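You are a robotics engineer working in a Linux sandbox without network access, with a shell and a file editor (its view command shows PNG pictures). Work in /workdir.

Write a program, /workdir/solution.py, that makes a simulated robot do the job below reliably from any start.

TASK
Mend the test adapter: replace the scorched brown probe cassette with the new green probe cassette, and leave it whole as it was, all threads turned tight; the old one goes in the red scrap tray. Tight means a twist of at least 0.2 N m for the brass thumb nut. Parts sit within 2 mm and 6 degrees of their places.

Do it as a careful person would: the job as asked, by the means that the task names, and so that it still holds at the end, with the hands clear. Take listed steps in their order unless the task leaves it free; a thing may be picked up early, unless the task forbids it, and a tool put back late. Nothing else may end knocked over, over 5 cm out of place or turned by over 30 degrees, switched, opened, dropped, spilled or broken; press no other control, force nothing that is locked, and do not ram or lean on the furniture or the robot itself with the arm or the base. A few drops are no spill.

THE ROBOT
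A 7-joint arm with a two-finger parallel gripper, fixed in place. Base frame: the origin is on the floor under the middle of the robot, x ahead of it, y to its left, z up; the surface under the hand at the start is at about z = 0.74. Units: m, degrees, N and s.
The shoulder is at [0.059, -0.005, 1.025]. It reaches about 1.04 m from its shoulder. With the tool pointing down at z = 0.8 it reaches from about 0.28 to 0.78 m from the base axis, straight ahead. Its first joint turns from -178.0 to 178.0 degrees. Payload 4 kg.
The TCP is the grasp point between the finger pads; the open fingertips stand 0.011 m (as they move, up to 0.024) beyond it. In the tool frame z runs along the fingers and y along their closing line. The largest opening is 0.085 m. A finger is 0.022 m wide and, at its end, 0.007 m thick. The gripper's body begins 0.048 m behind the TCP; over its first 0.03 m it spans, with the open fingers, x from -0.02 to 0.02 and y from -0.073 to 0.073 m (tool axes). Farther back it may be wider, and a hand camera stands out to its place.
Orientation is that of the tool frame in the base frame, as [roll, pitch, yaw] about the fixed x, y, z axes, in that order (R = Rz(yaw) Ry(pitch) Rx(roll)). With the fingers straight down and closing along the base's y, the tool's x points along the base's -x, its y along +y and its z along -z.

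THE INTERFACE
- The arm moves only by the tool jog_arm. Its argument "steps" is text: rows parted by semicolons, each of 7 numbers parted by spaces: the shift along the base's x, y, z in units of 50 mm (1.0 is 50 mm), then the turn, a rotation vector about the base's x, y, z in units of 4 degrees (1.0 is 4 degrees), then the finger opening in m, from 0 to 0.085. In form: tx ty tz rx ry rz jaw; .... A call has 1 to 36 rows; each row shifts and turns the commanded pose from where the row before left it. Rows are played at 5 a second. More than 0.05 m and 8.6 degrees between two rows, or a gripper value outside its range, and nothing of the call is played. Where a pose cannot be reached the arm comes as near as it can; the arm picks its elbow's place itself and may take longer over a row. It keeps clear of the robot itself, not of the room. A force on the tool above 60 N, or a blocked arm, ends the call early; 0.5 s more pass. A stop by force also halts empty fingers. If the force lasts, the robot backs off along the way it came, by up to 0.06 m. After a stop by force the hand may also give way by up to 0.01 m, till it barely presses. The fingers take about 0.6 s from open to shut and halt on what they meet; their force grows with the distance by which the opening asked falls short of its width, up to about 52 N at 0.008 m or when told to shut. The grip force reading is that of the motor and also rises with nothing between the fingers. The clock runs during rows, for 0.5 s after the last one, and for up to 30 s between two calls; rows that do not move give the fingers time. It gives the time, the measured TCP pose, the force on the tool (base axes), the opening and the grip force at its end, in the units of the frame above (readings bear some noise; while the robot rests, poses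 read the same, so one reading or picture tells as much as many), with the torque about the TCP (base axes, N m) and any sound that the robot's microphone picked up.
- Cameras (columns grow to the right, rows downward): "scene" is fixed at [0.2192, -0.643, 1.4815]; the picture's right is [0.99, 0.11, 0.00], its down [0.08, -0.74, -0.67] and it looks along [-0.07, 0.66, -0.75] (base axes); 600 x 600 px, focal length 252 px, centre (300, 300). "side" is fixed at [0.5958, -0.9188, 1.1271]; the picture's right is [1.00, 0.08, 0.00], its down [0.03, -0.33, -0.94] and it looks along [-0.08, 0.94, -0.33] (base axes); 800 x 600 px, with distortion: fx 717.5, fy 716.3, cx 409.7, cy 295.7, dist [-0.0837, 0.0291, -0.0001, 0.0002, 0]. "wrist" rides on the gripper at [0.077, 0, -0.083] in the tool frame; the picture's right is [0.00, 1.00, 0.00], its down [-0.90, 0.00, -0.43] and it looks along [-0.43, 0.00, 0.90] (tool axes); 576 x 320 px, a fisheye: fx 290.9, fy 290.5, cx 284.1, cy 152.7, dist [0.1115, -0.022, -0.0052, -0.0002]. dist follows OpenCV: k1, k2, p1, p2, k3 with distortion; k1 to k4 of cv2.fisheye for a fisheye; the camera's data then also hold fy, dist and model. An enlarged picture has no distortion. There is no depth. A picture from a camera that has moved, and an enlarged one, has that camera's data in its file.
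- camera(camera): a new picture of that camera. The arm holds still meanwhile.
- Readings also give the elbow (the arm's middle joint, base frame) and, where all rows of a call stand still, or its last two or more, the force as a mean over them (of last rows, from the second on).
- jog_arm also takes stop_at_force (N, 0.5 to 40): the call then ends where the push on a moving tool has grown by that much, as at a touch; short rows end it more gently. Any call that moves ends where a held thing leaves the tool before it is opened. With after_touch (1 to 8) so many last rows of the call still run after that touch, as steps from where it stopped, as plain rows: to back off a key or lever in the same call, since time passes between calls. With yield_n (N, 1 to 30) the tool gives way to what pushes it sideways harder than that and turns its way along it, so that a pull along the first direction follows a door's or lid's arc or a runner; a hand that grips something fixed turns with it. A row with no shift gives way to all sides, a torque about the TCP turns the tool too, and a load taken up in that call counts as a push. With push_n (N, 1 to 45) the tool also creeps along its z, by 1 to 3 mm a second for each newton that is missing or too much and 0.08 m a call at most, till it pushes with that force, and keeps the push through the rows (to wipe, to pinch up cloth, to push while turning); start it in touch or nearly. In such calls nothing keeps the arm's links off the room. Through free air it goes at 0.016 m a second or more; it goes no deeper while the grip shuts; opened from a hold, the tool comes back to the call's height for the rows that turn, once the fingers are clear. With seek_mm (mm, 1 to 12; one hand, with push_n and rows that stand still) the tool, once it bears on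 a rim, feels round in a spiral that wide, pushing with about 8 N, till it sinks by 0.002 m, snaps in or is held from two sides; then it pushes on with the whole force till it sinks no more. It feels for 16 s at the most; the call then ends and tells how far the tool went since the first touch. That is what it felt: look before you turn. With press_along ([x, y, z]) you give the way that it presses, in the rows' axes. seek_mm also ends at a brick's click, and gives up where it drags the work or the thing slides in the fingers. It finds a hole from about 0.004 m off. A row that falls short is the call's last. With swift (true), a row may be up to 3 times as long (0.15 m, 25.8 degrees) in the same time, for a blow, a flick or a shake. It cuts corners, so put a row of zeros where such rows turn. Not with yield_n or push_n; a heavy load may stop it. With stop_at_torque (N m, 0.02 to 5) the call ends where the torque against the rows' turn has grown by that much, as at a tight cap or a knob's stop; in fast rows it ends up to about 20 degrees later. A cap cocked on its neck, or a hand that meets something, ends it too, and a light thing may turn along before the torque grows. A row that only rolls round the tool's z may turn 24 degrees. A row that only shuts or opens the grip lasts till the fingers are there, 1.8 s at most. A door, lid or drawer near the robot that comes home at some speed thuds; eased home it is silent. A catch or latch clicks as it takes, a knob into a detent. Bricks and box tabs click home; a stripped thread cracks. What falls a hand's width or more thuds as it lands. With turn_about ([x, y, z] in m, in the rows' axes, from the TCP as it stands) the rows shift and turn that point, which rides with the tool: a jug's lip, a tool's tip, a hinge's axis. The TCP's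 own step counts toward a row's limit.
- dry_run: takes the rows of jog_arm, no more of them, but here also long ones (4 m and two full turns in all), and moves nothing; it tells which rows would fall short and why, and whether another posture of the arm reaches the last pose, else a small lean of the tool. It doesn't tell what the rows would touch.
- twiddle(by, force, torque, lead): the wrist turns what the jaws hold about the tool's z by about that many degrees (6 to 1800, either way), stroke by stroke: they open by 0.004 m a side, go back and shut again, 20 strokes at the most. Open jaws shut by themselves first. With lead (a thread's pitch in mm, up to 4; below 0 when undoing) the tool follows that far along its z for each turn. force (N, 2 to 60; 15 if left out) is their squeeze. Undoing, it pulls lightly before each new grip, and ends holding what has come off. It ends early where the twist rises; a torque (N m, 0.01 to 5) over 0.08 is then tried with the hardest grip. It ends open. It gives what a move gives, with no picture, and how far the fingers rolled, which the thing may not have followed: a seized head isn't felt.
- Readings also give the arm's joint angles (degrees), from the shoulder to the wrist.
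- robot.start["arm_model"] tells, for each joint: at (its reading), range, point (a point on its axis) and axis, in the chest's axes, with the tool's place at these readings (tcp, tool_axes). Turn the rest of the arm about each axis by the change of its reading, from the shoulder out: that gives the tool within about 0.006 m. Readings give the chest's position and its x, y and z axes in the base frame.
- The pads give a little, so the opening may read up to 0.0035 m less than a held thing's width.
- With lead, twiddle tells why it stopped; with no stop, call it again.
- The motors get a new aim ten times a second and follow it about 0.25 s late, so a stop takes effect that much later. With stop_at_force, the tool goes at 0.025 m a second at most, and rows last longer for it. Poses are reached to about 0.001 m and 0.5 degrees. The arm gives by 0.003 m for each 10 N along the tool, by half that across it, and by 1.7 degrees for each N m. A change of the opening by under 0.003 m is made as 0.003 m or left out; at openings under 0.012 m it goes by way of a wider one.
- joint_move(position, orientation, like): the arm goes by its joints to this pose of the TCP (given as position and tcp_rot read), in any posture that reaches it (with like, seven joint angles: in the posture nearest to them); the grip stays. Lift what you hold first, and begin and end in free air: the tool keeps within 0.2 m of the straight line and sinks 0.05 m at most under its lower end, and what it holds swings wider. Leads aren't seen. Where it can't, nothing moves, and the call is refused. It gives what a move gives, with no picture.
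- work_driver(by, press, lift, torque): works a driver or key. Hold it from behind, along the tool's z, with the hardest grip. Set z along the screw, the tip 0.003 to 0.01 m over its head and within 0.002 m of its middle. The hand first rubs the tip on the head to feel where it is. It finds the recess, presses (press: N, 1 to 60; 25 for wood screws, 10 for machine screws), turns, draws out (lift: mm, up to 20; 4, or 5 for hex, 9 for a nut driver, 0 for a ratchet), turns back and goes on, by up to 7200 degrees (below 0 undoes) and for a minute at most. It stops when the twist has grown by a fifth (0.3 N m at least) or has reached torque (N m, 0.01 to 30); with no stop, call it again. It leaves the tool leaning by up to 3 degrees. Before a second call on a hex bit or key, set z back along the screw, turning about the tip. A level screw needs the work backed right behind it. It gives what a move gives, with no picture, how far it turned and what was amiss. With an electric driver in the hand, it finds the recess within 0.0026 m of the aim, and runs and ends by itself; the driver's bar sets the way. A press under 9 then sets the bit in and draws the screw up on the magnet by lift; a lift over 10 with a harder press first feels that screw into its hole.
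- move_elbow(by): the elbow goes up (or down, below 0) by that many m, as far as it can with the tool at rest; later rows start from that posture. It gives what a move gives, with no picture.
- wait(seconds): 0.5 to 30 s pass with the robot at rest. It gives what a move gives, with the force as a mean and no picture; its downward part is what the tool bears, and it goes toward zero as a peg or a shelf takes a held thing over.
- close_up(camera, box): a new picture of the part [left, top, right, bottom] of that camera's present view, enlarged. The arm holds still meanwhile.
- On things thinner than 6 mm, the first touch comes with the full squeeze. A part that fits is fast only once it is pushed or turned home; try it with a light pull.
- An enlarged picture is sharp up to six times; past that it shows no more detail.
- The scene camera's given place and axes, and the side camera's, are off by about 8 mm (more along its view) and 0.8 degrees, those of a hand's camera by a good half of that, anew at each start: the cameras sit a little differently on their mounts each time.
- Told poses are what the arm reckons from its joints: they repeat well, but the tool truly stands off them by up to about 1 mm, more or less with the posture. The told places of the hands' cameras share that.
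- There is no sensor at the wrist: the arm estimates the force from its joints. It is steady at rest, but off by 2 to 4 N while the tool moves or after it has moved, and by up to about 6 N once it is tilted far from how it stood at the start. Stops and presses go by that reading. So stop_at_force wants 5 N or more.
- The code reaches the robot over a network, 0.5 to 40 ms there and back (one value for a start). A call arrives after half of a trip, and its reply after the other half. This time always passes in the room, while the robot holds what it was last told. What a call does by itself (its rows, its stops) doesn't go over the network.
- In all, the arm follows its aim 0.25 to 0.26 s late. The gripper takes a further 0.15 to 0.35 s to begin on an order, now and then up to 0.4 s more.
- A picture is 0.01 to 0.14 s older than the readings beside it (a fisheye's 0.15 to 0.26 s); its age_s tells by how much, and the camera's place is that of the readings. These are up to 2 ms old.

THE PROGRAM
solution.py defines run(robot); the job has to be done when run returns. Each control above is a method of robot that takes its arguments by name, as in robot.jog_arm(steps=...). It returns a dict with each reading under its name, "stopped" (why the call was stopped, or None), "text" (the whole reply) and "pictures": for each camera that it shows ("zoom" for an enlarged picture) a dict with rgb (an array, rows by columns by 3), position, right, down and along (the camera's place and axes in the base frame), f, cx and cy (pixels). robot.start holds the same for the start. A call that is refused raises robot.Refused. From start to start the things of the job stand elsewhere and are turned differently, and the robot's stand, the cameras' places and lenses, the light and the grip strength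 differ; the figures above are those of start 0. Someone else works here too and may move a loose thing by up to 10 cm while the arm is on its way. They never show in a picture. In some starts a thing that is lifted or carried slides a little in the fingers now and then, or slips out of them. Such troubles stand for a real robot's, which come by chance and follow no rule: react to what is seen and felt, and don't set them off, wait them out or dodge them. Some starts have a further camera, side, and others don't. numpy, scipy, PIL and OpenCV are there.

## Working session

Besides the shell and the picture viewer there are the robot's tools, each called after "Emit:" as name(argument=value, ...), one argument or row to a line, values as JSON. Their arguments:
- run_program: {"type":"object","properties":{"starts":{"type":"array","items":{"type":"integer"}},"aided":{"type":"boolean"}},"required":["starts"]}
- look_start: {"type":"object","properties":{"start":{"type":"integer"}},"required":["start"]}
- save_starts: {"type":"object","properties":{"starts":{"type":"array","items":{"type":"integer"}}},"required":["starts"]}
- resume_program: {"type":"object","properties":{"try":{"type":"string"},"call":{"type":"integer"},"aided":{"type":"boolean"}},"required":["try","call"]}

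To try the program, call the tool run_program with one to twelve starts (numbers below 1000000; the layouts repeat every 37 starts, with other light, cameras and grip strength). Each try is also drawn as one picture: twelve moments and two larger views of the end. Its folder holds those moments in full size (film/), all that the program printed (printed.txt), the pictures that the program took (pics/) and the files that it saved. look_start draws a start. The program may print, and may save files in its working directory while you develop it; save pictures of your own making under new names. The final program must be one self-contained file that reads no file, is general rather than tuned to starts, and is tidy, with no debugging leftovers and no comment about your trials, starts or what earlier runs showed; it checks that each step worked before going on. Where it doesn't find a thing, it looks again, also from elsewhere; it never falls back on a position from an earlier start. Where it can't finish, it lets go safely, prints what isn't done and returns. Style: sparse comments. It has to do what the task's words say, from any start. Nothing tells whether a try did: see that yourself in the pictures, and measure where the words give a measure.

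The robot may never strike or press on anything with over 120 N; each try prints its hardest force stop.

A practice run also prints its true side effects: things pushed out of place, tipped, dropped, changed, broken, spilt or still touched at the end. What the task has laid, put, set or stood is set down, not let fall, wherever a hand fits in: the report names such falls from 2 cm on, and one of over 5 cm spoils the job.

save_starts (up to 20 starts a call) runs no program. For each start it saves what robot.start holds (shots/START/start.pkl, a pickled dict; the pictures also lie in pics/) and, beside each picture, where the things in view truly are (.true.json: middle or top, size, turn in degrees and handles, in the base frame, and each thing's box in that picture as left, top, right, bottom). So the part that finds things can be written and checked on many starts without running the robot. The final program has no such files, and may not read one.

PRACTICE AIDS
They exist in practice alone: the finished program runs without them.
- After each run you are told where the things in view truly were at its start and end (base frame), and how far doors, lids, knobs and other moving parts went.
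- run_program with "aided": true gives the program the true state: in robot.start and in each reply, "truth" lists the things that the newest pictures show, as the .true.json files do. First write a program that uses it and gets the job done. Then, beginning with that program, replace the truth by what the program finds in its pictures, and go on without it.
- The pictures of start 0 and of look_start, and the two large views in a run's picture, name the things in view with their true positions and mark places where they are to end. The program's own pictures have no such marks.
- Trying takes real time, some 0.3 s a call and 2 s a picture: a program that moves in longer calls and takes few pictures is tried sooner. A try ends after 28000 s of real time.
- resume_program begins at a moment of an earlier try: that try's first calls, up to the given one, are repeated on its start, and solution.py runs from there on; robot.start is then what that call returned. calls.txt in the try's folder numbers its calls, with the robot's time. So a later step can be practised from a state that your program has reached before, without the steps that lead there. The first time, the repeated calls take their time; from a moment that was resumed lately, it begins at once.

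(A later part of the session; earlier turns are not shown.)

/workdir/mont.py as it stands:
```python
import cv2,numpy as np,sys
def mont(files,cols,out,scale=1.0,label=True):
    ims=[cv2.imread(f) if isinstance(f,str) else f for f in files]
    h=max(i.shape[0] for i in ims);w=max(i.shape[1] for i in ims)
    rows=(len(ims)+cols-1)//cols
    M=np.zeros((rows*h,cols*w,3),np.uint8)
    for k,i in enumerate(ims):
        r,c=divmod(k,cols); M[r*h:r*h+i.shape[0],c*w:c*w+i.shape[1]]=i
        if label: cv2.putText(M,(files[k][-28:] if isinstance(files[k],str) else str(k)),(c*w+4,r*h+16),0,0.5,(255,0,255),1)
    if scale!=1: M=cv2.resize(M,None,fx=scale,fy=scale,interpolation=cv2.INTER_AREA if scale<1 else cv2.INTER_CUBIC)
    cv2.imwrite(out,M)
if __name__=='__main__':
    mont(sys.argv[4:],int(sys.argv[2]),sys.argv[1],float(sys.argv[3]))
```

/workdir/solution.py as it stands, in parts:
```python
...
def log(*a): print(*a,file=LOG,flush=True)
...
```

```bash
cd /workdir; sed -e 's/the force on the tool changed by as much as was asked.*got/FORCE/' -e 's/ None {}//' runs/007_start0/log.txt | cut -c1-260 | awk 'NR>18' | grep -v "^go.*0\.8[5-9][0-9 ]*\] ->" | head -120
```

```text
      TRUTH brass thumb nut [([0.488, -0.02, 0.812], -70.0, 0), ([0.532, -0.144, 0.823], -34.0, 0)]
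twiddle {'by': -1800, 'force': 15, 'torque': 1.0, 'lead': -1.0} 218.3 [0.5317, -0.144, 0.8453] [179.8, -0.3, -167.8] [-2.1, 0.6, -0.5] [-0.07, -0.5, 0.05] 0.0241 it has come off its thread and is still held [-48.4, 51.5, -56.8, 91.6, 46.7, 63.8, 171.6] {'finge
      TRUTH brass thumb nut [([0.488, -0.02, 0.812], -70.0, 0), ([0.532, -0.144, 0.848], -34.0, 0)]
      TRUTH brass thumb nut [([0.488, -0.02, 0.812], -70.0, 0), ([0.585, -0.168, 0.845], -139.0, 1)]
      TRUTH brass thumb nut [([0.488, -0.02, 0.812], -70.0, 0), ([0.638, -0.191, 0.842], 116.0, 1)]
      TRUTH brass thumb nut [([0.488, -0.02, 0.812], -70.0, 0), ([0.638, -0.192, 0.762], 116.0, 1)]
go [ 0.6391 -0.1918  0.785 ] -> 227.6 [0.6388, -0.1924, 0.7838] [-179.9, 0.0, -18.4] [-1.8, -0.3, 2.7] [0.14, -0.3, -0.05] 0.0241 52.1
      TRUTH brass thumb nut [([0.488, -0.02, 0.812], -70.0, 0), ([0.638, -0.192, 0.748], 116.0, 1)]
go [ 0.6391 -0.1918  0.76  ] -> 230.6 [0.6385, -0.1921, 0.7698] [-179.9, 0.0, -18.4] [-0.8, -0.4, 1.0] [0.06, -0.23, 0.1] 0.0241 51.8 stopped in row 12: FORCE"}
      TRUTH brass thumb nut [([0.488, -0.02, 0.812], -70.0, 0), ([0.638, -0.192, 0.748], 116.0, 0)]
go [ 0.6385 -0.1921  0.7698] -> 231.5 [0.6385, -0.192, 0.7697] [-179.9, 0.0, -18.4] [-0.7, -0.8, 0.6] [0.1, -0.26, 0.1] 0.04 0.0
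go [ 0.6385 -0.1921  0.8098] -> 232.4 [0.6386, -0.1924, 0.8095] [-179.9, 0.0, -18.3] [-1.2, -1.5, -0.2] [0.16, -0.27, -0.03] 0.04 0.0
go [ 0.488 -0.02   0.831] -> 237.9 [0.488, -0.02, 0.831] [179.9, 0.0, -2.3] [-0.5, 0.2, 1.8] [-0.06, -0.07, 0.14] 0.0454 0.1
      TRUTH brass thumb nut [([0.488, -0.02, 0.815], 136.0, 0), ([0.638, -0.192, 0.748], 116.0, 0)]
twiddle {'by': -1800, 'force': 15, 'torque': 1.0, 'lead': -1.0} 314.3 [0.4878, -0.02, 0.8333] [179.6, 0.3, -153.2] [0.0, 0.5, 1.3] [-0.02, -0.22, -0.05] 0.0367 None [-39.7, 48.0, -59.6, 105.9, 49.6, 56.5, 165.0] {'fingers rolled': -930.0, 'strokes': 6}
      TRUTH brass thumb nut [([0.487, -0.02, 0.817], 133.0, 0), ([0.638, -0.192, 0.748], 116.0, 0)]
twiddle {'by': -1800, 'force': 15, 'torque': 1.0, 'lead': -1.0} 383.4 [0.4877, -0.0199, 0.8353] [179.9, -0.2, -153.2] [-2.2, 0.6, 0.2] [-0.14, -0.28, 0.03] 0.036 None [-38.4, 46.8, -57.6, 105.6, 47.9, 56.1, 166.2] {'fingers rolled': -720.0, 'strokes': 5}
      TRUTH brass thumb nut [([0.487, -0.019, 0.824], -37.0, 0), ([0.638, -0.192, 0.748], 116.0, 0)]
twiddle {'by': -1800, 'force': 15, 'torque': 1.0, 'lead': -1.0} 433.4 [0.4874, -0.019, 0.8423] [-179.8, -0.2, -143.2] [-0.5, 1.0, 0.0] [-0.24, -0.19, 0.0] 0.0241 it has come off its thread and is still held [-41.0, 49.7, -64.4, 105.4, 52.3, 60.9, 172.1] {'fing
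      TRUTH brass thumb nut [([0.487, -0.02, 0.848], -37.0, 0), ([0.638, -0.192, 0.748], 116.0, 0)]
      TRUTH brass thumb nut [([0.461, -0.128, 0.849], -163.0, 0), ([0.638, -0.192, 0.748], 116.0, 0)]
      TRUTH brass thumb nut [([0.432, -0.236, 0.849], 73.0, 0), ([0.638, -0.192, 0.748], 116.0, 0)]
      TRUTH brass thumb nut [([0.432, -0.235, 0.769], 73.0, 0), ([0.638, -0.192, 0.748], 116.0, 0)]
go [ 0.4318 -0.2353  0.785 ] -> 443.6 [0.4314, -0.2348, 0.785] [179.9, 0.0, -31.9] [-2.5, -0.8, 1.0] [0.04, -0.56, 0.11] 0.0241 52.0
      TRUTH brass thumb nut [([0.432, -0.235, 0.768], 73.0, 0), ([0.638, -0.192, 0.748], 116.0, 0)]
      TRUTH brass thumb nut [([0.432, -0.235, 0.748], 73.0, 0), ([0.638, -0.192, 0.748], 116.0, 0)]
go [ 0.4318 -0.2353  0.76  ] -> 446.8 [0.4316, -0.2354, 0.7642] [179.9, 0.0, -31.9] [-1.5, 1.1, 2.4] [-0.34, -0.32, -0.08] 0.0241 52.0 stopped in row 13: FORCE"}
      TRUTH brass thumb nut [([0.432, -0.236, 0.748], 73.0, 0), ([0.638, -0.192, 0.748], 116.0, 0)]
go [ 0.4316 -0.2354  0.7642] -> 447.9 [0.4317, -0.2355, 0.7642] [179.9, 0.0, -32.3] [-1.9, 0.3, 2.4] [-0.3, -0.45, -0.05] 0.04 0.1
go [ 0.4316 -0.2354  0.8042] -> 448.9 [0.4314, -0.2351, 0.8048] [179.9, -0.1, -32.3] [-1.6, -1.3, -0.4] [0.07, -0.41, -0.05] 0.0396 0.0
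go [ 0.51  -0.082  0.84 ] -> 452.9 [0.5099, -0.0819, 0.8399] [-179.9, 0.0, -69.9] [-2.3, -1.4, 1.0] [0.02, -0.32, 0.06] 0.0749 0.0
go [ 0.51  -0.082  0.816] -> 454.0 [0.5095, -0.0821, 0.8152] [-179.9, 0.0, -69.9] [-1.8, -1.3, 0.8] [0.14, -0.27, 0.04] 0.0749 0.0
      TRUTH blue clamping frame [([0.51, -0.082, 0.799], -70.0, 1)]
go [ 0.5098 -0.082   0.8158] -> 455.6 [0.5098, -0.0821, 0.8157] [-179.8, 0.0, -69.9] [-2.0, -1.5, 1.8] [0.24, -0.27, 0.01] 0.054 51.8
      TRUTH blue clamping frame [([0.51, -0.082, 0.839], -70.0, 1)]
      TRUTH blue clamping frame [([0.632, 0.097, 0.843], 9.0, 1)]
      TRUTH blue clamping frame [([0.632, 0.098, 0.763], 9.0, 1)]
go [0.6318 0.0975 0.78  ] -> 461.4 [0.6324, 0.0983, 0.7797] [179.7, 0.1, 9.3] [-1.5, -1.3, 0.0] [-0.07, -0.33, 0.15] 0.054 51.5
      TRUTH blue clamping frame [([0.632, 0.098, 0.745], 9.0, 1)]
go [0.6318 0.0975 0.755 ] -> 464.5 [0.6326, 0.098, 0.7617] [-180.0, 0.0, 9.4] [-0.5, -1.1, 1.8] [0.01, -0.21, 0.17] 0.054 52.1 stopped in row 13: FORCE"}
      TRUTH blue clamping frame [([0.632, 0.098, 0.745], 9.0, 0)]
go [0.6326 0.098  0.7617] -> 465.6 [0.6325, 0.0979, 0.7618] [-180.0, 0.0, 9.4] [-1.4, -0.2, 1.4] [-0.13, -0.32, 0.18] 0.0752 0.1
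go [ 0.51  -0.082  0.84 ] -> 471.3 [0.5098, -0.0825, 0.8401] [-179.9, 0.0, -69.9] [-1.6, 1.0, 0.7] [-0.34, -0.39, -0.03] 0.0706 0.0
go [ 0.51  -0.082  0.801] -> 472.6 [0.5096, -0.0822, 0.8002] [180.0, 0.1, -70.0] [-2.1, -0.6, 1.9] [0.19, -0.39, -0.07] 0.0706 0.1
      TRUTH scorched brown probe cassette [([0.51, -0.082, 0.79], -70.0, 0)]
go [ 0.5099 -0.0821  0.8008] -> 474.5 [0.5097, -0.0821, 0.8003] [180.0, 0.0, -69.9] [-2.8, -0.7, 2.7] [0.15, -0.55, -0.03] 0.0479 51.1
      TRUTH scorched brown probe cassette [([0.509, -0.082, 0.85], -70.0, 0)]
      TRUTH scorched brown probe cassette [([0.575, -0.34, 0.848], -90.0, 0)]
      TRUTH scorched brown probe cassette [([0.575, -0.339, 0.779], -90.0, 0)]
go [ 0.575 -0.34   0.79 ] -> 480.5 [0.575, -0.3396, 0.7902] [-179.8, 0.2, -89.9] [-2.7, 0.3, -1.8] [-0.21, -0.58, -0.11] 0.0479 51.1
      TRUTH scorched brown probe cassette [([0.575, -0.34, 0.759], -90.0, 0)]
go [ 0.575 -0.34   0.76 ] -> 483.6 [0.5752, -0.3399, 0.7704] [180.0, 0.0, -90.0] [-2.3, -1.0, 1.7] [0.24, -0.55, -0.02] 0.0479 51.4 stopped in row 13: FORCE"}
go [ 0.5752 -0.3399  0.7704] -> 484.8 [0.5752, -0.3399, 0.7703] [180.0, 0.0, -90.0] [-2.3, -1.0, 1.7] [0.24, -0.57, -0.02] 0.058 0.0
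go [0.44  0.126 0.82 ] -> 492.3 [0.4404, 0.1266, 0.8199] [180.0, 0.1, 58.0] [-1.1, 0.6, 2.5] [-0.05, -0.28, 0.07] 0.0698 0.2
go [0.44  0.126 0.767] -> 494.0 [0.4402, 0.1263, 0.7668] [180.0, 0.1, 57.9] [-0.9, -1.4, 3.7] [0.23, -0.18, -0.02] 0.0698 0.0
go [0.4401 0.1261 0.7669] -> 496.0 [0.4404, 0.1263, 0.7672] [180.0, 0.0, 57.9] [-1.3, -0.9, 3.5] [0.19, -0.26, 0.0] 0.0479 52.0
      TRUTH green probe cassette [([0.44, 0.126, 0.776], 58.0, 0)]
go [0.4402 0.1262 0.787 ] -> 497.2 [0.4403, 0.1263, 0.7873] [179.9, 0.0, 57.9] [-1.5, -1.4, -1.7] [0.29, -0.42, 0.02] 0.0479 51.7
      TRUTH green probe cassette [([0.44, 0.126, 0.849], 58.0, 0)]
      TRUTH green probe cassette [([0.512, -0.082, 0.849], -70.0, 0)]
      TRUTH green probe cassette [([0.511, -0.082, 0.849], -70.0, 0)]
      TRUTH green probe cassette [([0.509, -0.081, 0.808], -70.0, 0)]
go [ 0.51  -0.082  0.82 ] -> 503.0 [0.5091, -0.0819, 0.8198] [179.9, 0.0, -69.9] [-2.2, -0.1, -0.5] [-0.12, -0.41, -0.11] 0.0479 52.1
      TRUTH green probe cassette [([0.51, -0.082, 0.789], -70.0, 0)]
go [ 0.51  -0.082  0.795] -> 506.1 [0.51, -0.0824, 0.8013] [-180.0, 0.0, -69.9] [-0.8, 0.4, 2.7] [-0.21, -0.25, -0.17] 0.0479 51.3 stopped in row 13: FORCE"}
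go [ 0.51   -0.0824  0.8013] -> 507.4 [0.5088, -0.0813, 0.8012] [-180.0, 0.0, -69.9] [1.0, -0.5, 1.5] [0.04, 0.1, -0.07] 0.0698 0.0
go [0.632 0.098 0.8  ] -> 512.2 [0.631, 0.098, 0.7994] [-180.0, 0.0, 9.0] [-1.5, -1.1, 2.4] [-0.03, -0.36, 0.27] 0.0752 0.0
go [0.632 0.098 0.762] -> 513.5 [0.6316, 0.0977, 0.7624] [-180.0, -0.1, 9.1] [-1.0, 0.9, 1.1] [-0.25, -0.22, -0.04] 0.0752 0.0
go [0.6319 0.0979 0.7621] -> 515.4 [0.6315, 0.0977, 0.7627] [-180.0, -0.1, 9.1] [-0.7, -0.7, -0.4] [0.0, -0.24, -0.05] 0.054 50.8
      TRUTH blue clamping frame [([0.633, 0.098, 0.765], 9.0, 0)]
go [0.6318 0.0978 0.7823] -> 516.5 [0.6326, 0.0977, 0.7827] [-180.0, -0.1, 9.0] [-2.9, -0.8, -2.3] [0.06, -0.37, -0.04] 0.054 51.4
      TRUTH blue clamping frame [([0.632, 0.098, 0.842], 9.0, 0)]
      TRUTH blue clamping frame [([0.51, -0.083, 0.842], -70.0, 0)]
      TRUTH blue clamping frame [([0.51, -0.083, 0.827], -70.0, 0)]
go [ 0.51  -0.082  0.845] -> 521.1 [0.5102, -0.0824, 0.8446] [-179.9, 0.0, -70.0] [-0.9, -3.0, 1.6] [0.36, -0.27, 0.09] 0.054 52.0
      TRUTH blue clamping frame [([0.51, -0.082, 0.799], -70.0, 0)]
go [ 0.51  -0.082  0.81 ] -> 525.3 [0.5103, -0.0816, 0.8166] [-179.9, 0.0, -70.0] [-1.6, -0.4, 3.1] [-0.06, -0.11, 0.0] 0.054 51.5 stopped in row 18: FORCE"}
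go [ 0.5103 -0.0816  0.8166] -> 526.4 [0.5103, -0.0816, 0.8166] [-179.9, 0.0, -70.0] [-0.5, 0.1, 1.4] [-0.31, -0.1, -0.05] 0.0752 0.1
go [ 0.6391 -0.1918  0.81  ] -> 530.4 [0.6388, -0.1918, 0.8102] [179.7, 0.2, -18.6] [-2.7, -0.9, -0.3] [0.1, -0.64, 0.11] 0.0454 0.0
go [ 0.638 -0.192  0.79 ] -> 531.1 [0.6375, -0.1921, 0.79] [179.7, 0.2, -18.6] [-0.8, 0.5, 1.3] [-0.26, -0.34, 0.11] 0.0454 0.0
go [ 0.638 -0.192  0.767] -> 532.3 [0.6379, -0.1921, 0.7671] [179.7, 0.1, -18.6] [-1.0, -0.1, 2.3] [-0.09, -0.34, 0.2] 0.0454 0.0
      TRUTH brass thumb nut [([0.432, -0.236, 0.748], 73.0, 0), ([0.638, -0.192, 0.748], 116.0, 1)]
go [ 0.638 -0.192  0.767] -> 533.6 [0.6378, -0.1921, 0.7669] [179.7, 0.1, -18.6] [-0.9, -0.1, 2.3] [-0.08, -0.34, 0.19] 0.0241 51.8
      TRUTH brass thumb nut [([0.432, -0.236, 0.748], 73.0, 0), ([0.639, -0.192, 0.769], 116.0, 1)]
go [ 0.6379 -0.1921  0.787 ] -> 534.7 [0.6386, -0.1921, 0.7873] [179.7, 0.1, -18.6] [-1.1, 0.2, -2.5] [-0.2, -0.38, 0.06] 0.0241 51.8
      TRUTH brass thumb nut [([0.432, -0.236, 0.748], 73.0, 0), ([0.642, -0.182, 0.753], 147.0, 65)]
      TRUTH brass thumb nut [([0.432, -0.236, 0.748], 73.0, 0), ([0.642, -0.17, 0.748], 121.0, 0)]
go [ 0.5326 -0.144   0.83  ] -> 540.6 [0.5328, -0.144, 0.8389] [180.0, 0.1, -16.9] [-1.8, -0.2, 1.5] [-0.09, -0.38, 0.06] 0.0 42.0 stopped in row 9: FORCE"}
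twiddle {'by': 1800, 'force': 15, 'torque': 0.35, 'lead': 1.0} 542.6 [0.5329, -0.1439, 0.8389] [180.0, 0.0, -16.9] [-1.7, -0.4, 1.3] [-0.04, -0.37, 0.06] 0.0 the jaws are shut, and hold nothing [-23.3, 38.6, -9.8, 93.3, 8.1, 48.9, -6.7] {'fingers rolled': 0.0,
go [ 0.5329 -0.1439  0.8389] -> 544.0 [0.5329, -0.144, 0.839] [180.0, 0.0, -16.9] [-1.4, -0.4, 1.0] [-0.05, -0.33, 0.09] 0.0457 0.1
go [ 0.4318 -0.2353  0.81  ] -> 547.5 [0.4322, -0.2354, 0.8094] [179.9, 0.2, -32.3] [-0.5, 0.1, 1.4] [-0.11, -0.19, 0.02] 0.0457 0.0
go [ 0.432 -0.236  0.79 ] -> 548.3 [0.432, -0.2358, 0.7901] [179.9, 0.1, -32.3] [-0.9, -0.8, 2.3] [-0.12, -0.21, 0.1] 0.0457 0.1
go [ 0.432 -0.236  0.767] -> 549.4 [0.432, -0.2362, 0.7667] [179.9, 0.1, -32.3] [-1.5, 0.4, 1.9] [-0.24, -0.47, 0.09] 0.0457 0.0
go [ 0.432  -0.2361  0.7669] -> 550.5 [0.4319, -0.2363, 0.7669] [179.9, 0.1, -32.4] [-2.2, -0.3, 1.3] [-0.17, -0.57, 0.05] 0.0241 51.8
      TRUTH brass thumb nut [([0.432, -0.236, 0.768], 73.0, 0), ([0.642, -0.17, 0.748], 121.0, 0)]
go [ 0.432  -0.2361  0.7869] -> 551.6 [0.4325, -0.2362, 0.7869] [179.9, 0.1, -32.3] [-2.4, -1.4, -0.3] [0.07, -0.34, -0.03] 0.0241 51.5
      TRUTH brass thumb nut [([0.432, -0.235, 0.847], 73.0, 0), ([0.642, -0.17, 0.748], 121.0, 0)]
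      TRUTH brass thumb nut [([0.487, -0.02, 0.846], 103.0, 0), ([0.642, -0.17, 0.748], 121.0, 0)]
      TRUTH brass thumb nut [([0.486, -0.02, 0.831], 103.0, 0), ([0.642, -0.17, 0.748], 121.0, 0)]
      TRUTH green probe cassette [([0.509, -0.082, 0.789], -70.0, 0)]
      TRUTH brass thumb nut [([0.487, -0.02, 0.818], 103.0, 0), ([0.642, -0.17, 0.748], 121.0, 0)]
go [ 0.4874 -0.02    0.83  ] -> 558.2 [0.4874, -0.0198, 0.8369] [-179.9, 0.0, -2.6] [-2.9, -0.8, 2.0] [-0.02, -0.7, -0.15] 0.0241 51.6 stopped in row 8: FORCE"}
      TRUTH brass thumb nut [([0.487, -0.02, 0.816], -108.0, 0), ([0.642, -0.17, 0.748], 121.0, 0)]
twiddle {'by': 1800, 'force': 15, 'torque': 0.35, 'lead': 1.0} 620.3 [0.4871, -0.0197, 0.8344] [-179.9, 0.8, 147.0] [-1.9, -1.0, 0.4] [-0.02, -0.38, 0.06] 0.036 None [34.2, 42.0, 56.7, 109.4, -44.1, 52.9, -168.8] {'fingers rolled': 930.0, 'strokes': 6}
      TRUTH brass thumb nut [([0.487, -0.02, 0.813], 72.0, 0), ([0.642, -0.17, 0.748], 121.0, 0)]
twiddle {'by': 1800, 'force': 15, 'torque': 0.35, 'lead': 1.0} 690.9 [0.4877, -0.0199, 0.8322] [-179.1, 0.7, 146.9] [-2.3, -0.2, 0.9] [-0.07, -0.46, -0.18] 0.036 None [35.6, 43.7, 59.1, 109.0, -45.4, 54.3, -168.1] {'fingers rolled': 900.0, 'strokes': 6}
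      TRUTH blue clamping frame [([0.51, -0.082, 0.799], -69.0, 0)]
      TRUTH brass thumb nut [([0.487, -0.02, 0.812], 69.0, 0), ([0.642, -0.17, 0.748], 121.0, 0)]
twiddle {'by': 1800, 'force': 15, 'torque': 0.35, 'lead': 1.0} 731.5 [0.4863, -0.0202, 0.8304] [-179.7, -0.4, -157.3] [-2.1, -0.8, 1.1] [-0.13, -0.51, 0.02] 0.036 the twist at the wrist rose to the torque asked for [27.4, 38.3, 44.8, 108.6, -35.1, 48.1, -121.5
go [ 0.4863 -0.0202  0.8304] -> 732.5 [0.4864, -0.0202, 0.8304] [-179.7, -0.4, -157.3] [-2.1, -0.6, 1.2] [-0.15, -0.51, 0.02] 0.0446 0.1
go [ 0.4863 -0.0203  0.9   ] -> 734.3 [0.486, -0.0201, 0.9002] [-179.7, -0.4, -157.3] [-3.2, -0.7, 0.0] [-0.18, -0.59, 0.14] 0.0446 0.1
go [ 0.498  -0.051   0.9001] -> 736.9 [0.4987, -0.0507, 0.8999] [179.9, -0.3, -83.6] [-0.4, 2.0, -0.7] [-0.6, -0.1, -0.01] 0.0446 0.1
go [ 0.51  -0.082  0.9  ] -> 739.4 [0.5099, -0.0823, 0.9003] [-179.8, 0.0, -10.2] [-1.2, -1.0, -0.6] [-0.08, -0.22, 0.02] 0.085 0.1
```

```bash
cd /workdir; cat > lg.sh <<'E'
sed -e 's/the force on the tool changed by as much as was asked.*got/FORCE/' -e 's/ None {}//' $1/log.txt
E
sh lg.sh runs/007_start0 | grep -A9 "534.7" | cut -c1-400; echo; sh lg.sh runs/007_start32 | grep -E "TRUTH (grey|red|leaf)|twiddle|stopped|reach" | cut -c1-250 | head -50
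```

```text
go [ 0.6379 -0.1921  0.787 ] -> 534.7 [0.6386, -0.1921, 0.7873] [179.7, 0.1, -18.6] [-1.1, 0.2, -2.5] [-0.2, -0.38, 0.06] 0.0241 51.8
      TRUTH brass thumb nut [([0.432, -0.236, 0.748], 73.0, 0), ([0.642, -0.182, 0.753], 147.0, 65)]
go [ 0.6381 -0.1921  0.865 ] -> 536.1 [0.6384, -0.1915, 0.8653] [179.7, 0.1, -18.6] [-1.7, -1.3, -0.1] [0.11, -0.26, -0.21] 0.0 41.5 stopped in row 4: the held thing left the tool; the commanded pose is now the measured one {'stopped in row 4': 'the held thing left the tool; the commanded pose is now the measured one'}
      TRUTH brass thumb nut [([0.432, -0.236, 0.748], 73.0, 0), ([0.642, -0.17, 0.748], 121.0, 0)]
go [ 0.5326 -0.144   0.865 ] -> 537.6 [0.532, -0.1437, 0.8648] [-180.0, -0.1, -16.9] [0.1, 0.0, -0.1] [-0.06, -0.09, -0.14] 0.0 42.3
go [ 0.5326 -0.144   0.85  ] -> 538.3 [0.5325, -0.1436, 0.8492] [180.0, 0.1, -16.9] [-3.1, -0.2, 0.9] [-0.08, -0.52, 0.02] 0.0 41.3
go [ 0.5326 -0.144   0.83  ] -> 540.6 [0.5328, -0.144, 0.8389] [180.0, 0.1, -16.9] [-1.8, -0.2, 1.5] [-0.09, -0.38, 0.06] 0.0 42.0 stopped in row 9: FORCE"}
twiddle {'by': 1800, 'force': 15, 'torque': 0.35, 'lead': 1.0} 542.6 [0.5329, -0.1439, 0.8389] [180.0, 0.0, -16.9] [-1.7, -0.4, 1.3] [-0.04, -0.37, 0.06] 0.0 the jaws are shut, and hold nothing [-23.3, 38.6, -9.8, 93.3, 8.1, 48.9, -6.7] {'fingers rolled': 0.0, 'strokes': 0}
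go [ 0.5329 -0.1439  0.8389] -> 544.0 [0.5329, -0.144, 0.839] [180.0, 0.0, -16.9] [-1.4, -0.4, 1.0] [-0.05, -0.33, 0.09] 0.0457 0.1
go [ 0.5329 -0.1439  0.8789] -> 544.9 [0.5322, -0.1441, 0.8794] [180.0, 0.0, -16.9] [-1.5, -1.2, 1.0] [0.2, -0.26, 0.04] 0.0457 0.1

      TRUTH grey test adapter [([0.561, 0.49, 0.778], -4.0, 0)]
      TRUTH red scrap tray [([0.682, 0.272, 0.744], -45.0, None), ([0.682, 0.272, 0.755], -45.0, 0)]
      TRUTH red scrap tray [([0.682, 0.272, 0.755], -45.0, 0)]
      TRUTH leaflet [([0.81, 0.603, 0.873], -37.0, 0)]
      TRUTH grey test adapter [([0.538, 0.463, 0.778], -4.0, 0)]
twiddle {'by': -1800, 'force': 15, 'torque': 1.0, 'lead': -1.0} 111.7 [0.603, 0.459, 0.8331] [179.9, 1.1, -160.6] [2.0, -1.6, 0.0] [0.22, 0.33, -0.07] 0.0361 None [36.8, 69.9, -17.6, 26.8, 16.9, 83.4, 154.7] {'fingers rolled': -880.0, 'strokes': 6}
twiddle {'by': -1800, 'force': 15, 'torque': 1.0, 'lead': -1.0} 181.1 [0.6037, 0.459, 0.8351] [179.4, 0.8, -160.8] [0.1, 0.1, -0.2] [-0.02, 0.2, 0.1] 0.0361 None [36.2, 70.4, -20.1, 25.8, 18.7, 84.3, 154.4] {'fingers rolled': -720.0, 'strokes': 5}
twiddle {'by': -1800, 'force': 15, 'torque': 1.0, 'lead': -1.0} 247.9 [0.603, 0.4591, 0.842] [179.4, 0.3, -160.7] [1.2, 1.1, -1.3] [-0.22, 0.25, -0.22] 0.0241 it has come off its thread and is still held [36.5, 70.8, -19.9, 23.3, 18.3, 86.6, 155.1] {
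go [0.3702 0.4662 0.76  ] -> 258.5 [0.3699, 0.4664, 0.7665] [-179.9, 0.0, 56.5] [-0.3, -1.4, 0.2] [0.16, -0.03, 0.19] 0.0241 46.4 stopped in row 12: FORCE"}
      TRUTH grey test adapter [([0.538, 0.462, 0.778], -4.0, 0)]
twiddle {'by': -1800, 'force': 15, 'torque': 1.0, 'lead': -1.0} 340.9 [0.4717, 0.4672, 0.8336] [-179.9, 0.1, -131.6] [1.3, -0.6, -0.4] [0.02, 0.34, -0.15] 0.0372 None [32.0, 59.8, -41.2, 60.7, 37.1, 71.3, 159.0] {'fingers rolled': -900.0, 'strokes': 
twiddle {'by': -1800, 'force': 15, 'torque': 1.0, 'lead': -1.0} 410.3 [0.4722, 0.4674, 0.8359] [179.3, 0.3, -132.1] [0.8, 0.5, -0.6] [-0.18, 0.17, -0.07] 0.0372 None [30.8, 60.2, -43.5, 60.7, 38.3, 71.7, 158.2] {'fingers rolled': -720.0, 'strokes': 5
twiddle {'by': -1800, 'force': 15, 'torque': 1.0, 'lead': -1.0} 478.1 [0.4717, 0.4669, 0.8428] [179.5, -0.2, -132.7] [0.0, 1.6, -0.5] [-0.39, 0.11, -0.07] 0.0241 it has come off its thread and is still held [31.0, 60.0, -43.7, 59.8, 38.1, 73.2, 157.8
go [0.5246 0.2944 0.76  ] -> 490.0 [0.5239, 0.2946, 0.7673] [-179.9, 0.0, 32.2] [1.0, -0.9, 1.3] [-0.01, 0.15, 0.0] 0.0241 45.5 stopped in row 12: FORCE"}
go [0.3817 0.3146 0.755 ] -> 507.7 [0.3816, 0.3148, 0.7621] [-179.8, 0.0, 44.3] [0.4, -0.6, -0.5] [0.19, 0.07, -0.18] 0.054 45.6 stopped in row 12: FORCE"}
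go [0.682 0.272 0.76 ] -> 526.5 [0.6829, 0.2725, 0.7711] [-180.0, 0.0, -45.1] [0.7, -0.9, 1.1] [0.06, 0.13, -0.01] 0.0479 45.5 stopped in row 13: FORCE"}
go [0.538 0.463 0.795] -> 548.6 [0.5378, 0.4631, 0.8069] [-179.8, -0.3, -4.0] [1.1, 0.0, 1.1] [-0.09, 0.26, 0.07] 0.0479 45.4 stopped in row 11: FORCE"}
go [0.538 0.463 0.81 ] -> 567.2 [0.5381, 0.4632, 0.8171] [-179.9, 0.0, -3.8] [0.9, 0.3, -1.1] [-0.06, 0.13, -0.03] 0.054 45.3 stopped in row 18: FORCE"}
go [0.3699 0.466  0.865 ] -> 578.4 [0.3702, 0.4668, 0.8027] [-179.9, -0.2, 56.1] [1.3, -0.2, -0.3] [-0.07, 0.22, -0.09] 0.0 36.8 stopped in row 1: the held thing left the tool; the commanded pose is now the measured one {'stopped in row 1': 'the held
      TRUTH grey test adapter [([0.658, 0.453, 0.778], -7.0, 0)]
go [0.6028 0.4584 0.83  ] -> 583.1 [0.6033, 0.4586, 0.8492] [180.0, 0.2, 40.3] [0.9, 0.5, 0.4] [-0.34, 0.17, -0.1] 0.0 36.7 stopped in row 4: FORCE"}
twiddle {'by': 1800, 'force': 15, 'torque': 0.35, 'lead': 1.0} 585.2 [0.6034, 0.4588, 0.8492] [180.0, 0.2, 40.3] [1.0, 0.9, 0.1] [-0.34, 0.19, -0.08] 0.0 the jaws are shut, and hold nothing [39.3, 71.2, -5.1, 19.4, 4.8, 89.7, -0.7] {'fingers rolled':
go [0.5934 0.4589 0.83  ] -> 602.1 [0.5939, 0.4588, 0.8526] [-179.5, -0.2, 40.5] [1.7, -1.3, 0.9] [0.19, 0.38, -0.13] 0.0241 45.7 stopped in row 5: FORCE"}
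twiddle {'by': 1800, 'force': 15, 'torque': 0.35, 'lead': 1.0} 664.3 [0.5925, 0.4592, 0.8519] [-179.9, 0.4, -119.3] [1.1, 0.6, 0.2] [-0.14, 0.14, 0.1] 0.0361 None [44.1, 67.1, 16.4, 28.2, -15.2, 85.3, -155.7] {'fingers rolled': 880.0, 'strokes': 6}
twiddle {'by': 1800, 'force': 15, 'torque': 0.35, 'lead': 1.0} 723.5 [0.591, 0.4603, 0.8521] [-179.4, 1.0, -119.5] [2.3, 0.5, 0.3] [-0.18, 0.38, 0.0] 0.0361 None [45.2, 65.9, 18.4, 31.1, -16.7, 83.1, -155.3] {'fingers rolled': 720.0, 'strokes': 5}
twiddle {'by': 1800, 'force': 15, 'torque': 0.35, 'lead': 1.0} 796.1 [0.5914, 0.4614, 0.853] [-179.1, 1.1, -119.4] [3.2, 0.5, -1.3] [-0.15, 0.63, 0.04] 0.0361 None [45.4, 66.0, 18.7, 30.9, -16.7, 83.2, -155.3] {'fingers rolled': 900.0, 'strokes': 6}
twiddle {'by': 1800, 'force': 15, 'torque': 0.35, 'lead': 1.0} 868.1 [0.5919, 0.4631, 0.8523] [-178.6, 1.9, -119.7] [1.0, 0.4, -0.2] [-0.27, 0.24, -0.13] 0.0381 None [45.9, 65.2, 19.0, 32.9, -16.8, 81.2, -155.5] {'fingers rolled': 900.0, 'strokes': 6
twiddle {'by': 1800, 'force': 15, 'torque': 0.35, 'lead': 1.0} 900.2 [0.5939, 0.4625, 0.8488] [179.0, -1.6, 60.2] [2.0, -0.3, 0.3] [-0.08, 0.33, 0.01] 0.0 the grip shut on nothing [39.3, 66.3, -7.2, 30.7, 7.1, 81.4, 17.0] {'fingers rolled': 180.0, 's
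```

View /workdir/runs/007_start32/film.png

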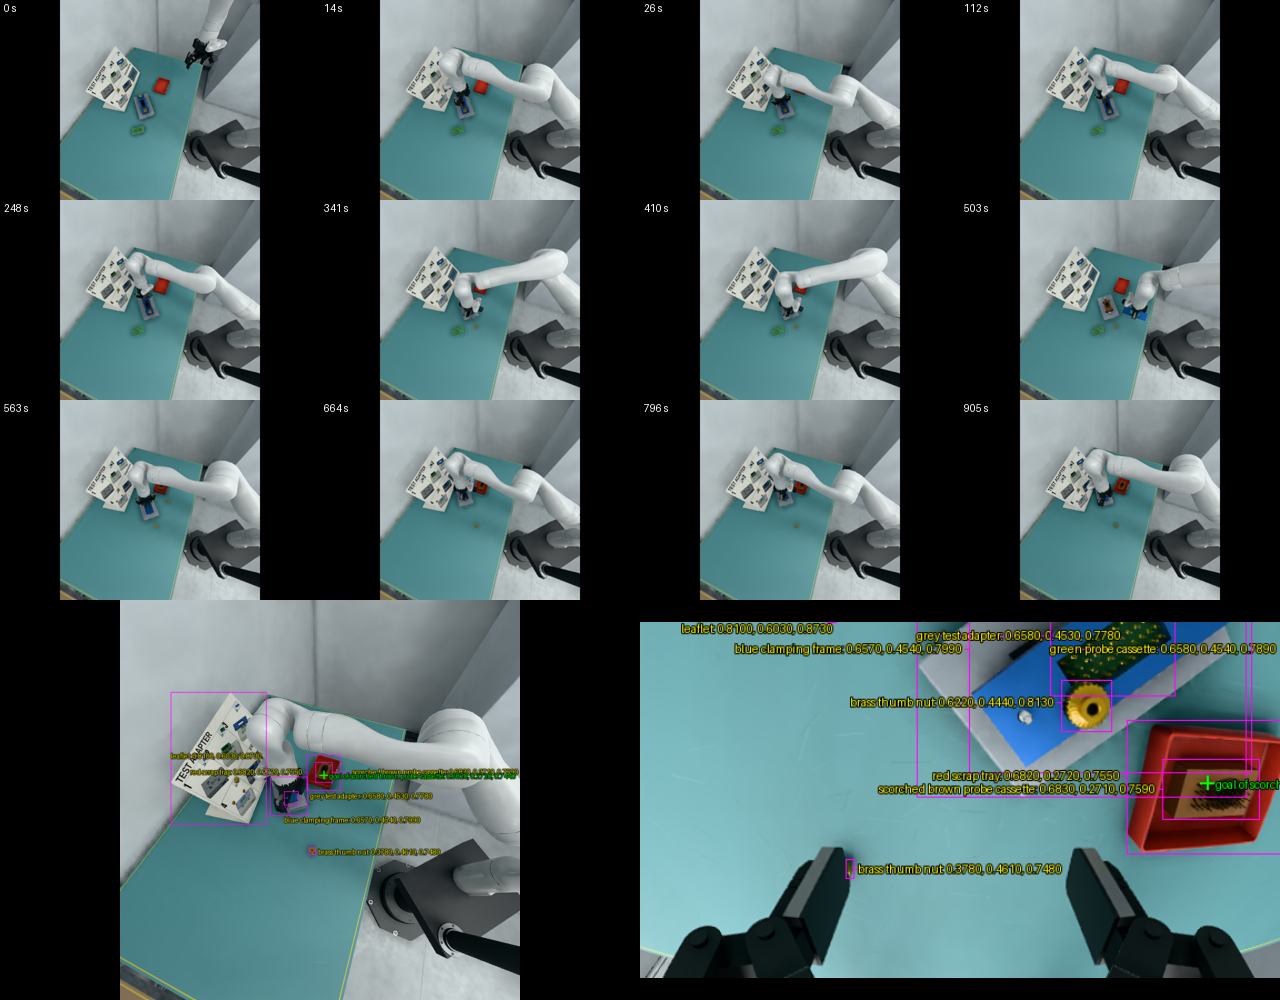

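```bash
cd /workdir; sh lg.sh runs/007_start32 | grep -B9 -A14 "578.4" | cut -c1-250; echo;  sh lg.sh runs/007_start32 | head -34 | cut -c1-200; sh lg.sh runs/007_start32 | grep -B4 -A8 "548.6" | cut -c1-250;
```

```text
go [0.3702 0.4662 0.81  ] -> 573.0 [0.3701, 0.4666, 0.8101] [-179.9, 0.2, 56.1] [2.4, 2.0, 0.1] [-0.41, 0.28, -0.01] 0.0451 0.0
go [0.37  0.466 0.79 ] -> 573.9 [0.37, 0.4665, 0.7896] [-179.9, 0.2, 56.1] [0.7, 0.8, 0.5] [-0.07, 0.08, -0.06] 0.0451 0.0
go [0.37  0.466 0.767] -> 575.0 [0.3698, 0.4663, 0.7667] [-179.9, 0.2, 56.1] [1.0, -0.2, 0.2] [-0.1, 0.11, 0.12] 0.0451 0.1
      TRUTH brass thumb nut [([0.523, 0.295, 0.748], -14.0, 0), ([0.37, 0.466, 0.749], 11.0, 1)]
go [0.3699 0.4661 0.7669] -> 576.7 [0.3698, 0.466, 0.7673] [-179.9, 0.0, 56.1] [1.2, 0.8, -0.3] [-0.28, 0.16, 0.1] 0.0241 45.7
      TRUTH brass thumb nut [([0.523, 0.295, 0.748], -14.0, 0), ([0.37, 0.466, 0.769], 11.0, 1)]
go [0.3699 0.4661 0.787 ] -> 577.8 [0.37, 0.4658, 0.7878] [-179.9, -0.1, 56.1] [2.8, 0.9, -0.2] [-0.01, 0.3, -0.17] 0.0241 0.7
      TRUTH brass thumb nut [([0.523, 0.295, 0.748], -14.0, 0), ([0.37, 0.466, 0.768], 11.0, 1)]
      TRUTH brass thumb nut [([0.523, 0.295, 0.748], -14.0, 0), ([0.378, 0.461, 0.748], 12.0, 0)]
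go [0.3699 0.466  0.865 ] -> 578.4 [0.3702, 0.4668, 0.8027] [-179.9, -0.2, 56.1] [1.3, -0.2, -0.3] [-0.07, 0.22, -0.09] 0.0 36.8 stopped in row 1: the held thing left the tool; the commanded pose is now the measured one {'stopped in row 1': 'the held
      TRUTH grey test adapter [([0.658, 0.453, 0.778], -7.0, 0)]
      TRUTH green probe cassette [([0.658, 0.454, 0.789], 173.0, 0)]
      TRUTH blue clamping frame [([0.659, 0.452, 0.81], -6.0, 9)]
go [0.6028 0.4584 0.865 ] -> 581.0 [0.6038, 0.4584, 0.8652] [-179.9, 0.2, 40.3] [2.4, -0.3, 0.2] [-0.07, 0.15, 0.06] 0.0 36.9
go [0.6028 0.4584 0.85  ] -> 581.8 [0.6036, 0.4587, 0.8496] [180.0, 0.2, 40.3] [1.3, 0.4, -0.1] [-0.27, 0.25, -0.03] 0.0 37.2
go [0.6028 0.4584 0.83  ] -> 583.1 [0.6033, 0.4586, 0.8492] [180.0, 0.2, 40.3] [0.9, 0.5, 0.4] [-0.34, 0.17, -0.1] 0.0 36.7 stopped in row 4: FORCE"}
twiddle {'by': 1800, 'force': 15, 'torque': 0.35, 'lead': 1.0} 585.2 [0.6034, 0.4588, 0.8492] [180.0, 0.2, 40.3] [1.0, 0.9, 0.1] [-0.34, 0.19, -0.08] 0.0 the jaws are shut, and hold nothing [39.3, 71.2, -5.1, 19.4, 4.8, 89.7, -0.7] {'fingers rolled':
go [0.6034 0.4588 0.8492] -> 586.6 [0.6031, 0.4587, 0.8494] [180.0, 0.1, 40.3] [0.7, 0.0, -0.9] [-0.18, 0.12, -0.04] 0.0451 0.4
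go [0.6033 0.4588 0.8893] -> 587.5 [0.6025, 0.4589, 0.8888] [180.0, 0.0, 40.3] [0.9, 0.0, -0.6] [0.06, 0.22, 0.0] 0.0451 0.0
go [0.5246 0.2944 0.86  ] -> 589.8 [0.5238, 0.295, 0.8607] [180.0, -0.5, 32.3] [2.7, -0.4, -0.4] [0.07, 0.38, -0.12] 0.0451 0.0
      TRUTH brass thumb nut [([0.461, 0.306, 0.748], -13.0, 0), ([0.378, 0.461, 0.748], 12.0, 0)]
go [0.5246 0.2944 0.81  ] -> 590.9 [0.5247, 0.2949, 0.8095] [180.0, -0.2, 32.3] [1.9, 0.3, -0.4] [-0.2, 0.07, 0.1] 0.0451 0.1
      TRUTH brass thumb nut [([0.46, 0.306, 0.748], -13.0, 0), ([0.378, 0.461, 0.748], 12.0, 0)]
      TRUTH brass thumb nut [([0.457, 0.307, 0.748], -13.0, 0), ([0.378, 0.461, 0.748], 12.0, 0)]

      TRUTH grey test adapter [([0.561, 0.49, 0.778], -4.0, 0)]
      TRUTH green probe cassette [([0.397, 0.596, 0.755], -100.0, 0)]
      TRUTH blue clamping frame [([0.561, 0.49, 0.799], -4.0, 0)]
      TRUTH brass thumb nut [([0.495, 0.495, 0.812], -4.0, 0), ([0.627, 0.486, 0.812], -4.0, 0)]
      TRUTH scorched brown probe cassette [([0.561, 0.49, 0.789], -4.0, 0)]
      TRUTH red scrap tray [([0.682, 0.272, 0.744], -45.0, None), ([0.682, 0.272, 0.755], -45.0, 0)]
      TRUTH red scrap tray [([0.682, 0.272, 0.755], -45.0, 0)]
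      TRUTH leaflet [([0.81, 0.603, 0.873], -37.0, 0)]
go [0.5497 0.5065 0.9   ] -> 11.3 [0.5502, 0.506, 0.9004] [-179.7, -0.1, -56.1] [0.5, -0.9, -1.4] [0.06, 0.08, 0.07] 0.0851 0.1
go [0.5467 0.476  0.9   ] -> 14.5 [0.5478, 0.4771, 0.9011] [-179.9, 0.0, 44.2] [0.8, 0.4, 0.6] [-0.06, 0.19, 0.06] 0.0851 0.0
go [0.5773 0.4783 0.9   ] -> 17.8 [0.5772, 0.4798, 0.9006] [-179.9, 0.0, 144.2] [0.9, 0.9, -0.7] [-0.19, 0.17, -0.01] 0.0851 0.0
go [0.5691 0.4849 0.8753] -> 20.4 [0.5692, 0.486, 0.8746] [-179.7, 0.0, 69.8] [1.5, 0.6, -0.8] [-0.14, 0.3, 0.1] 0.0851 0.1
go [0.561 0.49  0.85 ] -> 22.9 [0.5611, 0.4911, 0.8503] [180.0, -0.3, -4.1] [1.0, -0.2, -0.7] [-0.02, 0.25, -0.03] 0.0753 0.1
go [0.561 0.49  0.816] -> 24.2 [0.5611, 0.4902, 0.8163] [180.0, -0.2, -3.9] [0.8, -0.2, -1.1] [0.07, 0.15, 0.13] 0.0753 0.0
go [0.561  0.4901 0.8161] -> 25.9 [0.561, 0.4907, 0.8165] [-179.9, -0.2, -3.9] [-2.3, -0.4, 0.1] [0.12, 0.03, 0.07] 0.054 45.4
      TRUTH grey test adapter [([0.538, 0.463, 0.778], -4.0, 0)]
      TRUTH blue clamping frame [([0.538, 0.463, 0.799], -4.0, 0)]
      TRUTH brass thumb nut [([0.472, 0.467, 0.812], -4.0, 0), ([0.604, 0.459, 0.812], -4.0, 0)]
      TRUTH scorched brown probe cassette [([0.538, 0.464, 0.789], -4.0, 0)]
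go [0.5288 0.4588 0.8162] -> 29.4 [0.5361, 0.4632, 0.8173] [-179.1, -1.1, -3.7] [10.8, 8.5, -0.6] [0.16, -0.2, 0.25] 0.054 46.0
go [0.5361 0.4632 0.8173] -> 31.0 [0.5361, 0.4632, 0.8173] [-179.1, -1.1, -3.7] [0.9, -1.6, 0.0] [0.04, 0.16, 0.09] 0.0753 0.0
go [0.5361 0.4632 0.8773] -> 32.1 [0.5297, 0.4581, 0.8767] [-179.9, -0.3, -3.8] [1.8, 0.0, -0.3] [-0.07, 0.35, -0.26] 0.0753 0.1
go [0.6038 0.4584 0.865 ] -> 34.0 [0.6042, 0.4586, 0.8646] [-180.0, 0.4, 39.9] [1.7, -0.1, 0.5] [-0.12, 0.23, -0.13] 0.0451 0.0
go [0.604 0.459 0.85 ] -> 34.8 [0.6041, 0.4592, 0.8515] [-179.9, 0.3, 39.8] [1.1, 0.4, 0.5] [-0.2, 0.31, -0.02] 0.0451 0.0
go [0.604 0.459 0.831] -> 35.7 [0.6041, 0.4587, 0.8303] [-179.9, 0.4, 39.8] [1.1, -1.1, -1.3] [0.15, 0.21, -0.06] 0.0451 0.0
      TRUTH brass thumb nut [([0.472, 0.467, 0.812], -4.0, 0), ([0.604, 0.459, 0.815], 155.0, 0)]
twiddle {'by': -1800, 'force': 15, 'torque': 1.0, 'lead': -1.0} 111.7 [0.603, 0.459, 0.8331] [179.9, 1.1, -160.6] [2.0, -1.6, 0.0] [0.22, 0.33, -0.07] 0.0361 None [36.8, 69.9, -17.6, 26.8, 16.9, 83.4,
      TRUTH brass thumb nut [([0.472, 0.467, 0.812], -4.0, 0), ([0.604, 0.459, 0.817], 154.0, 0)]
twiddle {'by': -1800, 'force': 15, 'torque': 1.0, 'lead': -1.0} 181.1 [0.6037, 0.459, 0.8351] [179.4, 0.8, -160.8] [0.1, 0.1, -0.2] [-0.02, 0.2, 0.1] 0.0361 None [36.2, 70.4, -20.1, 25.8, 18.7, 84.3, 
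      TRUTH brass thumb nut [([0.472, 0.467, 0.812], -4.0, 0), ([0.604, 0.459, 0.823], 154.0, 2)]
twiddle {'by': -1800, 'force': 15, 'torque': 1.0, 'lead': -1.0} 247.9 [0.603, 0.4591, 0.842] [179.4, 0.3, -160.7] [1.2, 1.1, -1.3] [-0.22, 0.25, -0.22] 0.0241 it has come off its thread and is still h
      TRUTH brass thumb nut [([0.472, 0.467, 0.812], -4.0, 0), ([0.603, 0.46, 0.848], 154.0, 2)]
go [0.603  0.4591 0.867 ] -> 249.2 [0.6024, 0.4591, 0.867] [179.4, 0.3, -160.6] [1.1, -0.1, -1.0] [0.04, 0.11, -0.03] 0.0241 46.1
      TRUTH brass thumb nut [([0.472, 0.467, 0.812], -4.0, 0), ([0.487, 0.463, 0.848], 82.0, 2)]
go [0.538 0.463 0.86 ] -> 544.7 [0.5375, 0.4641, 0.8597] [-179.8, -0.1, -3.8] [2.1, 0.4, -0.7] [-0.1, 0.29, -0.1] 0.0479 45.5
      TRUTH green probe cassette [([0.539, 0.463, 0.808], 176.0, 0)]
go [0.538 0.463 0.82 ] -> 545.8 [0.5382, 0.4628, 0.82] [-180.0, -0.1, -4.3] [0.7, -1.4, -0.9] [0.2, 0.01, -0.15] 0.0479 45.2
      TRUTH green probe cassette [([0.538, 0.463, 0.796], 176.0, 0)]
go [0.538 0.463 0.795] -> 548.6 [0.5378, 0.4631, 0.8069] [-179.8, -0.3, -4.0] [1.1, 0.0, 1.1] [-0.09, 0.26, 0.07] 0.0479 45.4 stopped in row 11: FORCE"}
      TRUTH green probe cassette [([0.538, 0.463, 0.789], 176.0, 0)]
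go [0.5378 0.4631 0.8069] -> 549.7 [0.5387, 0.4628, 0.8069] [179.8, -0.1, -4.0] [1.3, 0.2, 0.4] [-0.1, 0.16, -0.05] 0.07 0.0
go [0.5381 0.463  0.8819] -> 550.9 [0.5382, 0.4626, 0.882] [179.7, -0.1, -4.0] [1.5, 0.3, -1.5] [0.02, 0.35, -0.15] 0.07 0.0
go [0.3817 0.3146 0.86  ] -> 553.4 [0.3814, 0.314, 0.8603] [-179.8, 0.1, 44.4] [1.2, -0.5, 0.3] [0.11, 0.31, -0.01] 0.0753 0.0
go [0.382 0.315 0.8  ] -> 554.5 [0.3818, 0.3151, 0.8004] [179.7, 0.2, 44.8] [0.8, 0.3, -2.6] [-0.13, 0.14, -0.13] 0.0753 0.0
go [0.382 0.315 0.762] -> 555.9 [0.3822, 0.3145, 0.7621] [179.7, 0.2, 44.8] [1.7, 0.0, 0.1] [-0.09, 0.36, -0.08] 0.0753 0.0
      TRUTH blue clamping frame [([0.382, 0.314, 0.745], 45.0, 0)]
go [0.3821 0.3148 0.762 ] -> 557.5 [0.3821, 0.315, 0.7628] [179.8, 0.1, 44.8] [1.1, -0.7, 2.9] [-0.26, 0.45, 0.01] 0.054 45.5
```

```bash
cd /workdir; cat > showshots.py <<'E'
import pickle,sys,cv2
from mont import mont
S=pickle.load(open(sys.argv[1]+'/shots.pkl','rb'))
tags=sys.argv[4:]
ims=[]
for i,s in enumerate(S):
    if s['tag'] in tags or str(i) in tags:
        im=s['pic']['rgb'][:,:,::-1].copy(); cv2.putText(im,f"{i} {s['tag']}",(4,30),0,0.7,(255,0,255),2); ims.append(im)
mont(ims,int(sys.argv[2]),'tmp/a.png',float(sys.argv[3]),label=False)
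print([s['tag'] for s in S])
E
python3 showshots.py runs/007_start0 4 0.85 frame frameup frameparked old oldup tray new newup empty newlow newseated frameover frameseated nutover nut2
```

```text
['cal', 'cal', 'cal', 'nut', 'nutoff', 'nutup', 'nutlow', 'nutparked', 'nut', 'nutoff', 'nutup', 'nutlow', 'nutparked', 'frame', 'frameheld', 'frameup', 'framelow', 'frameparked', 'old', 'oldheld', 'oldup', 'tray', 'intray', 'new', 'newheld', 'newup', 'empty', 'newlow', 'newin', 'newseated', 'frame2', 'frameup2', 'frameover', 'framein', 'frameseated', 'nut2', 'nutup2', 'nutover', 'nuton', 'screwed', 'nut2', 'nutup2', 'nutover', 'nuton', 'screwed', 'screwed', 'screwed', 'end']
```

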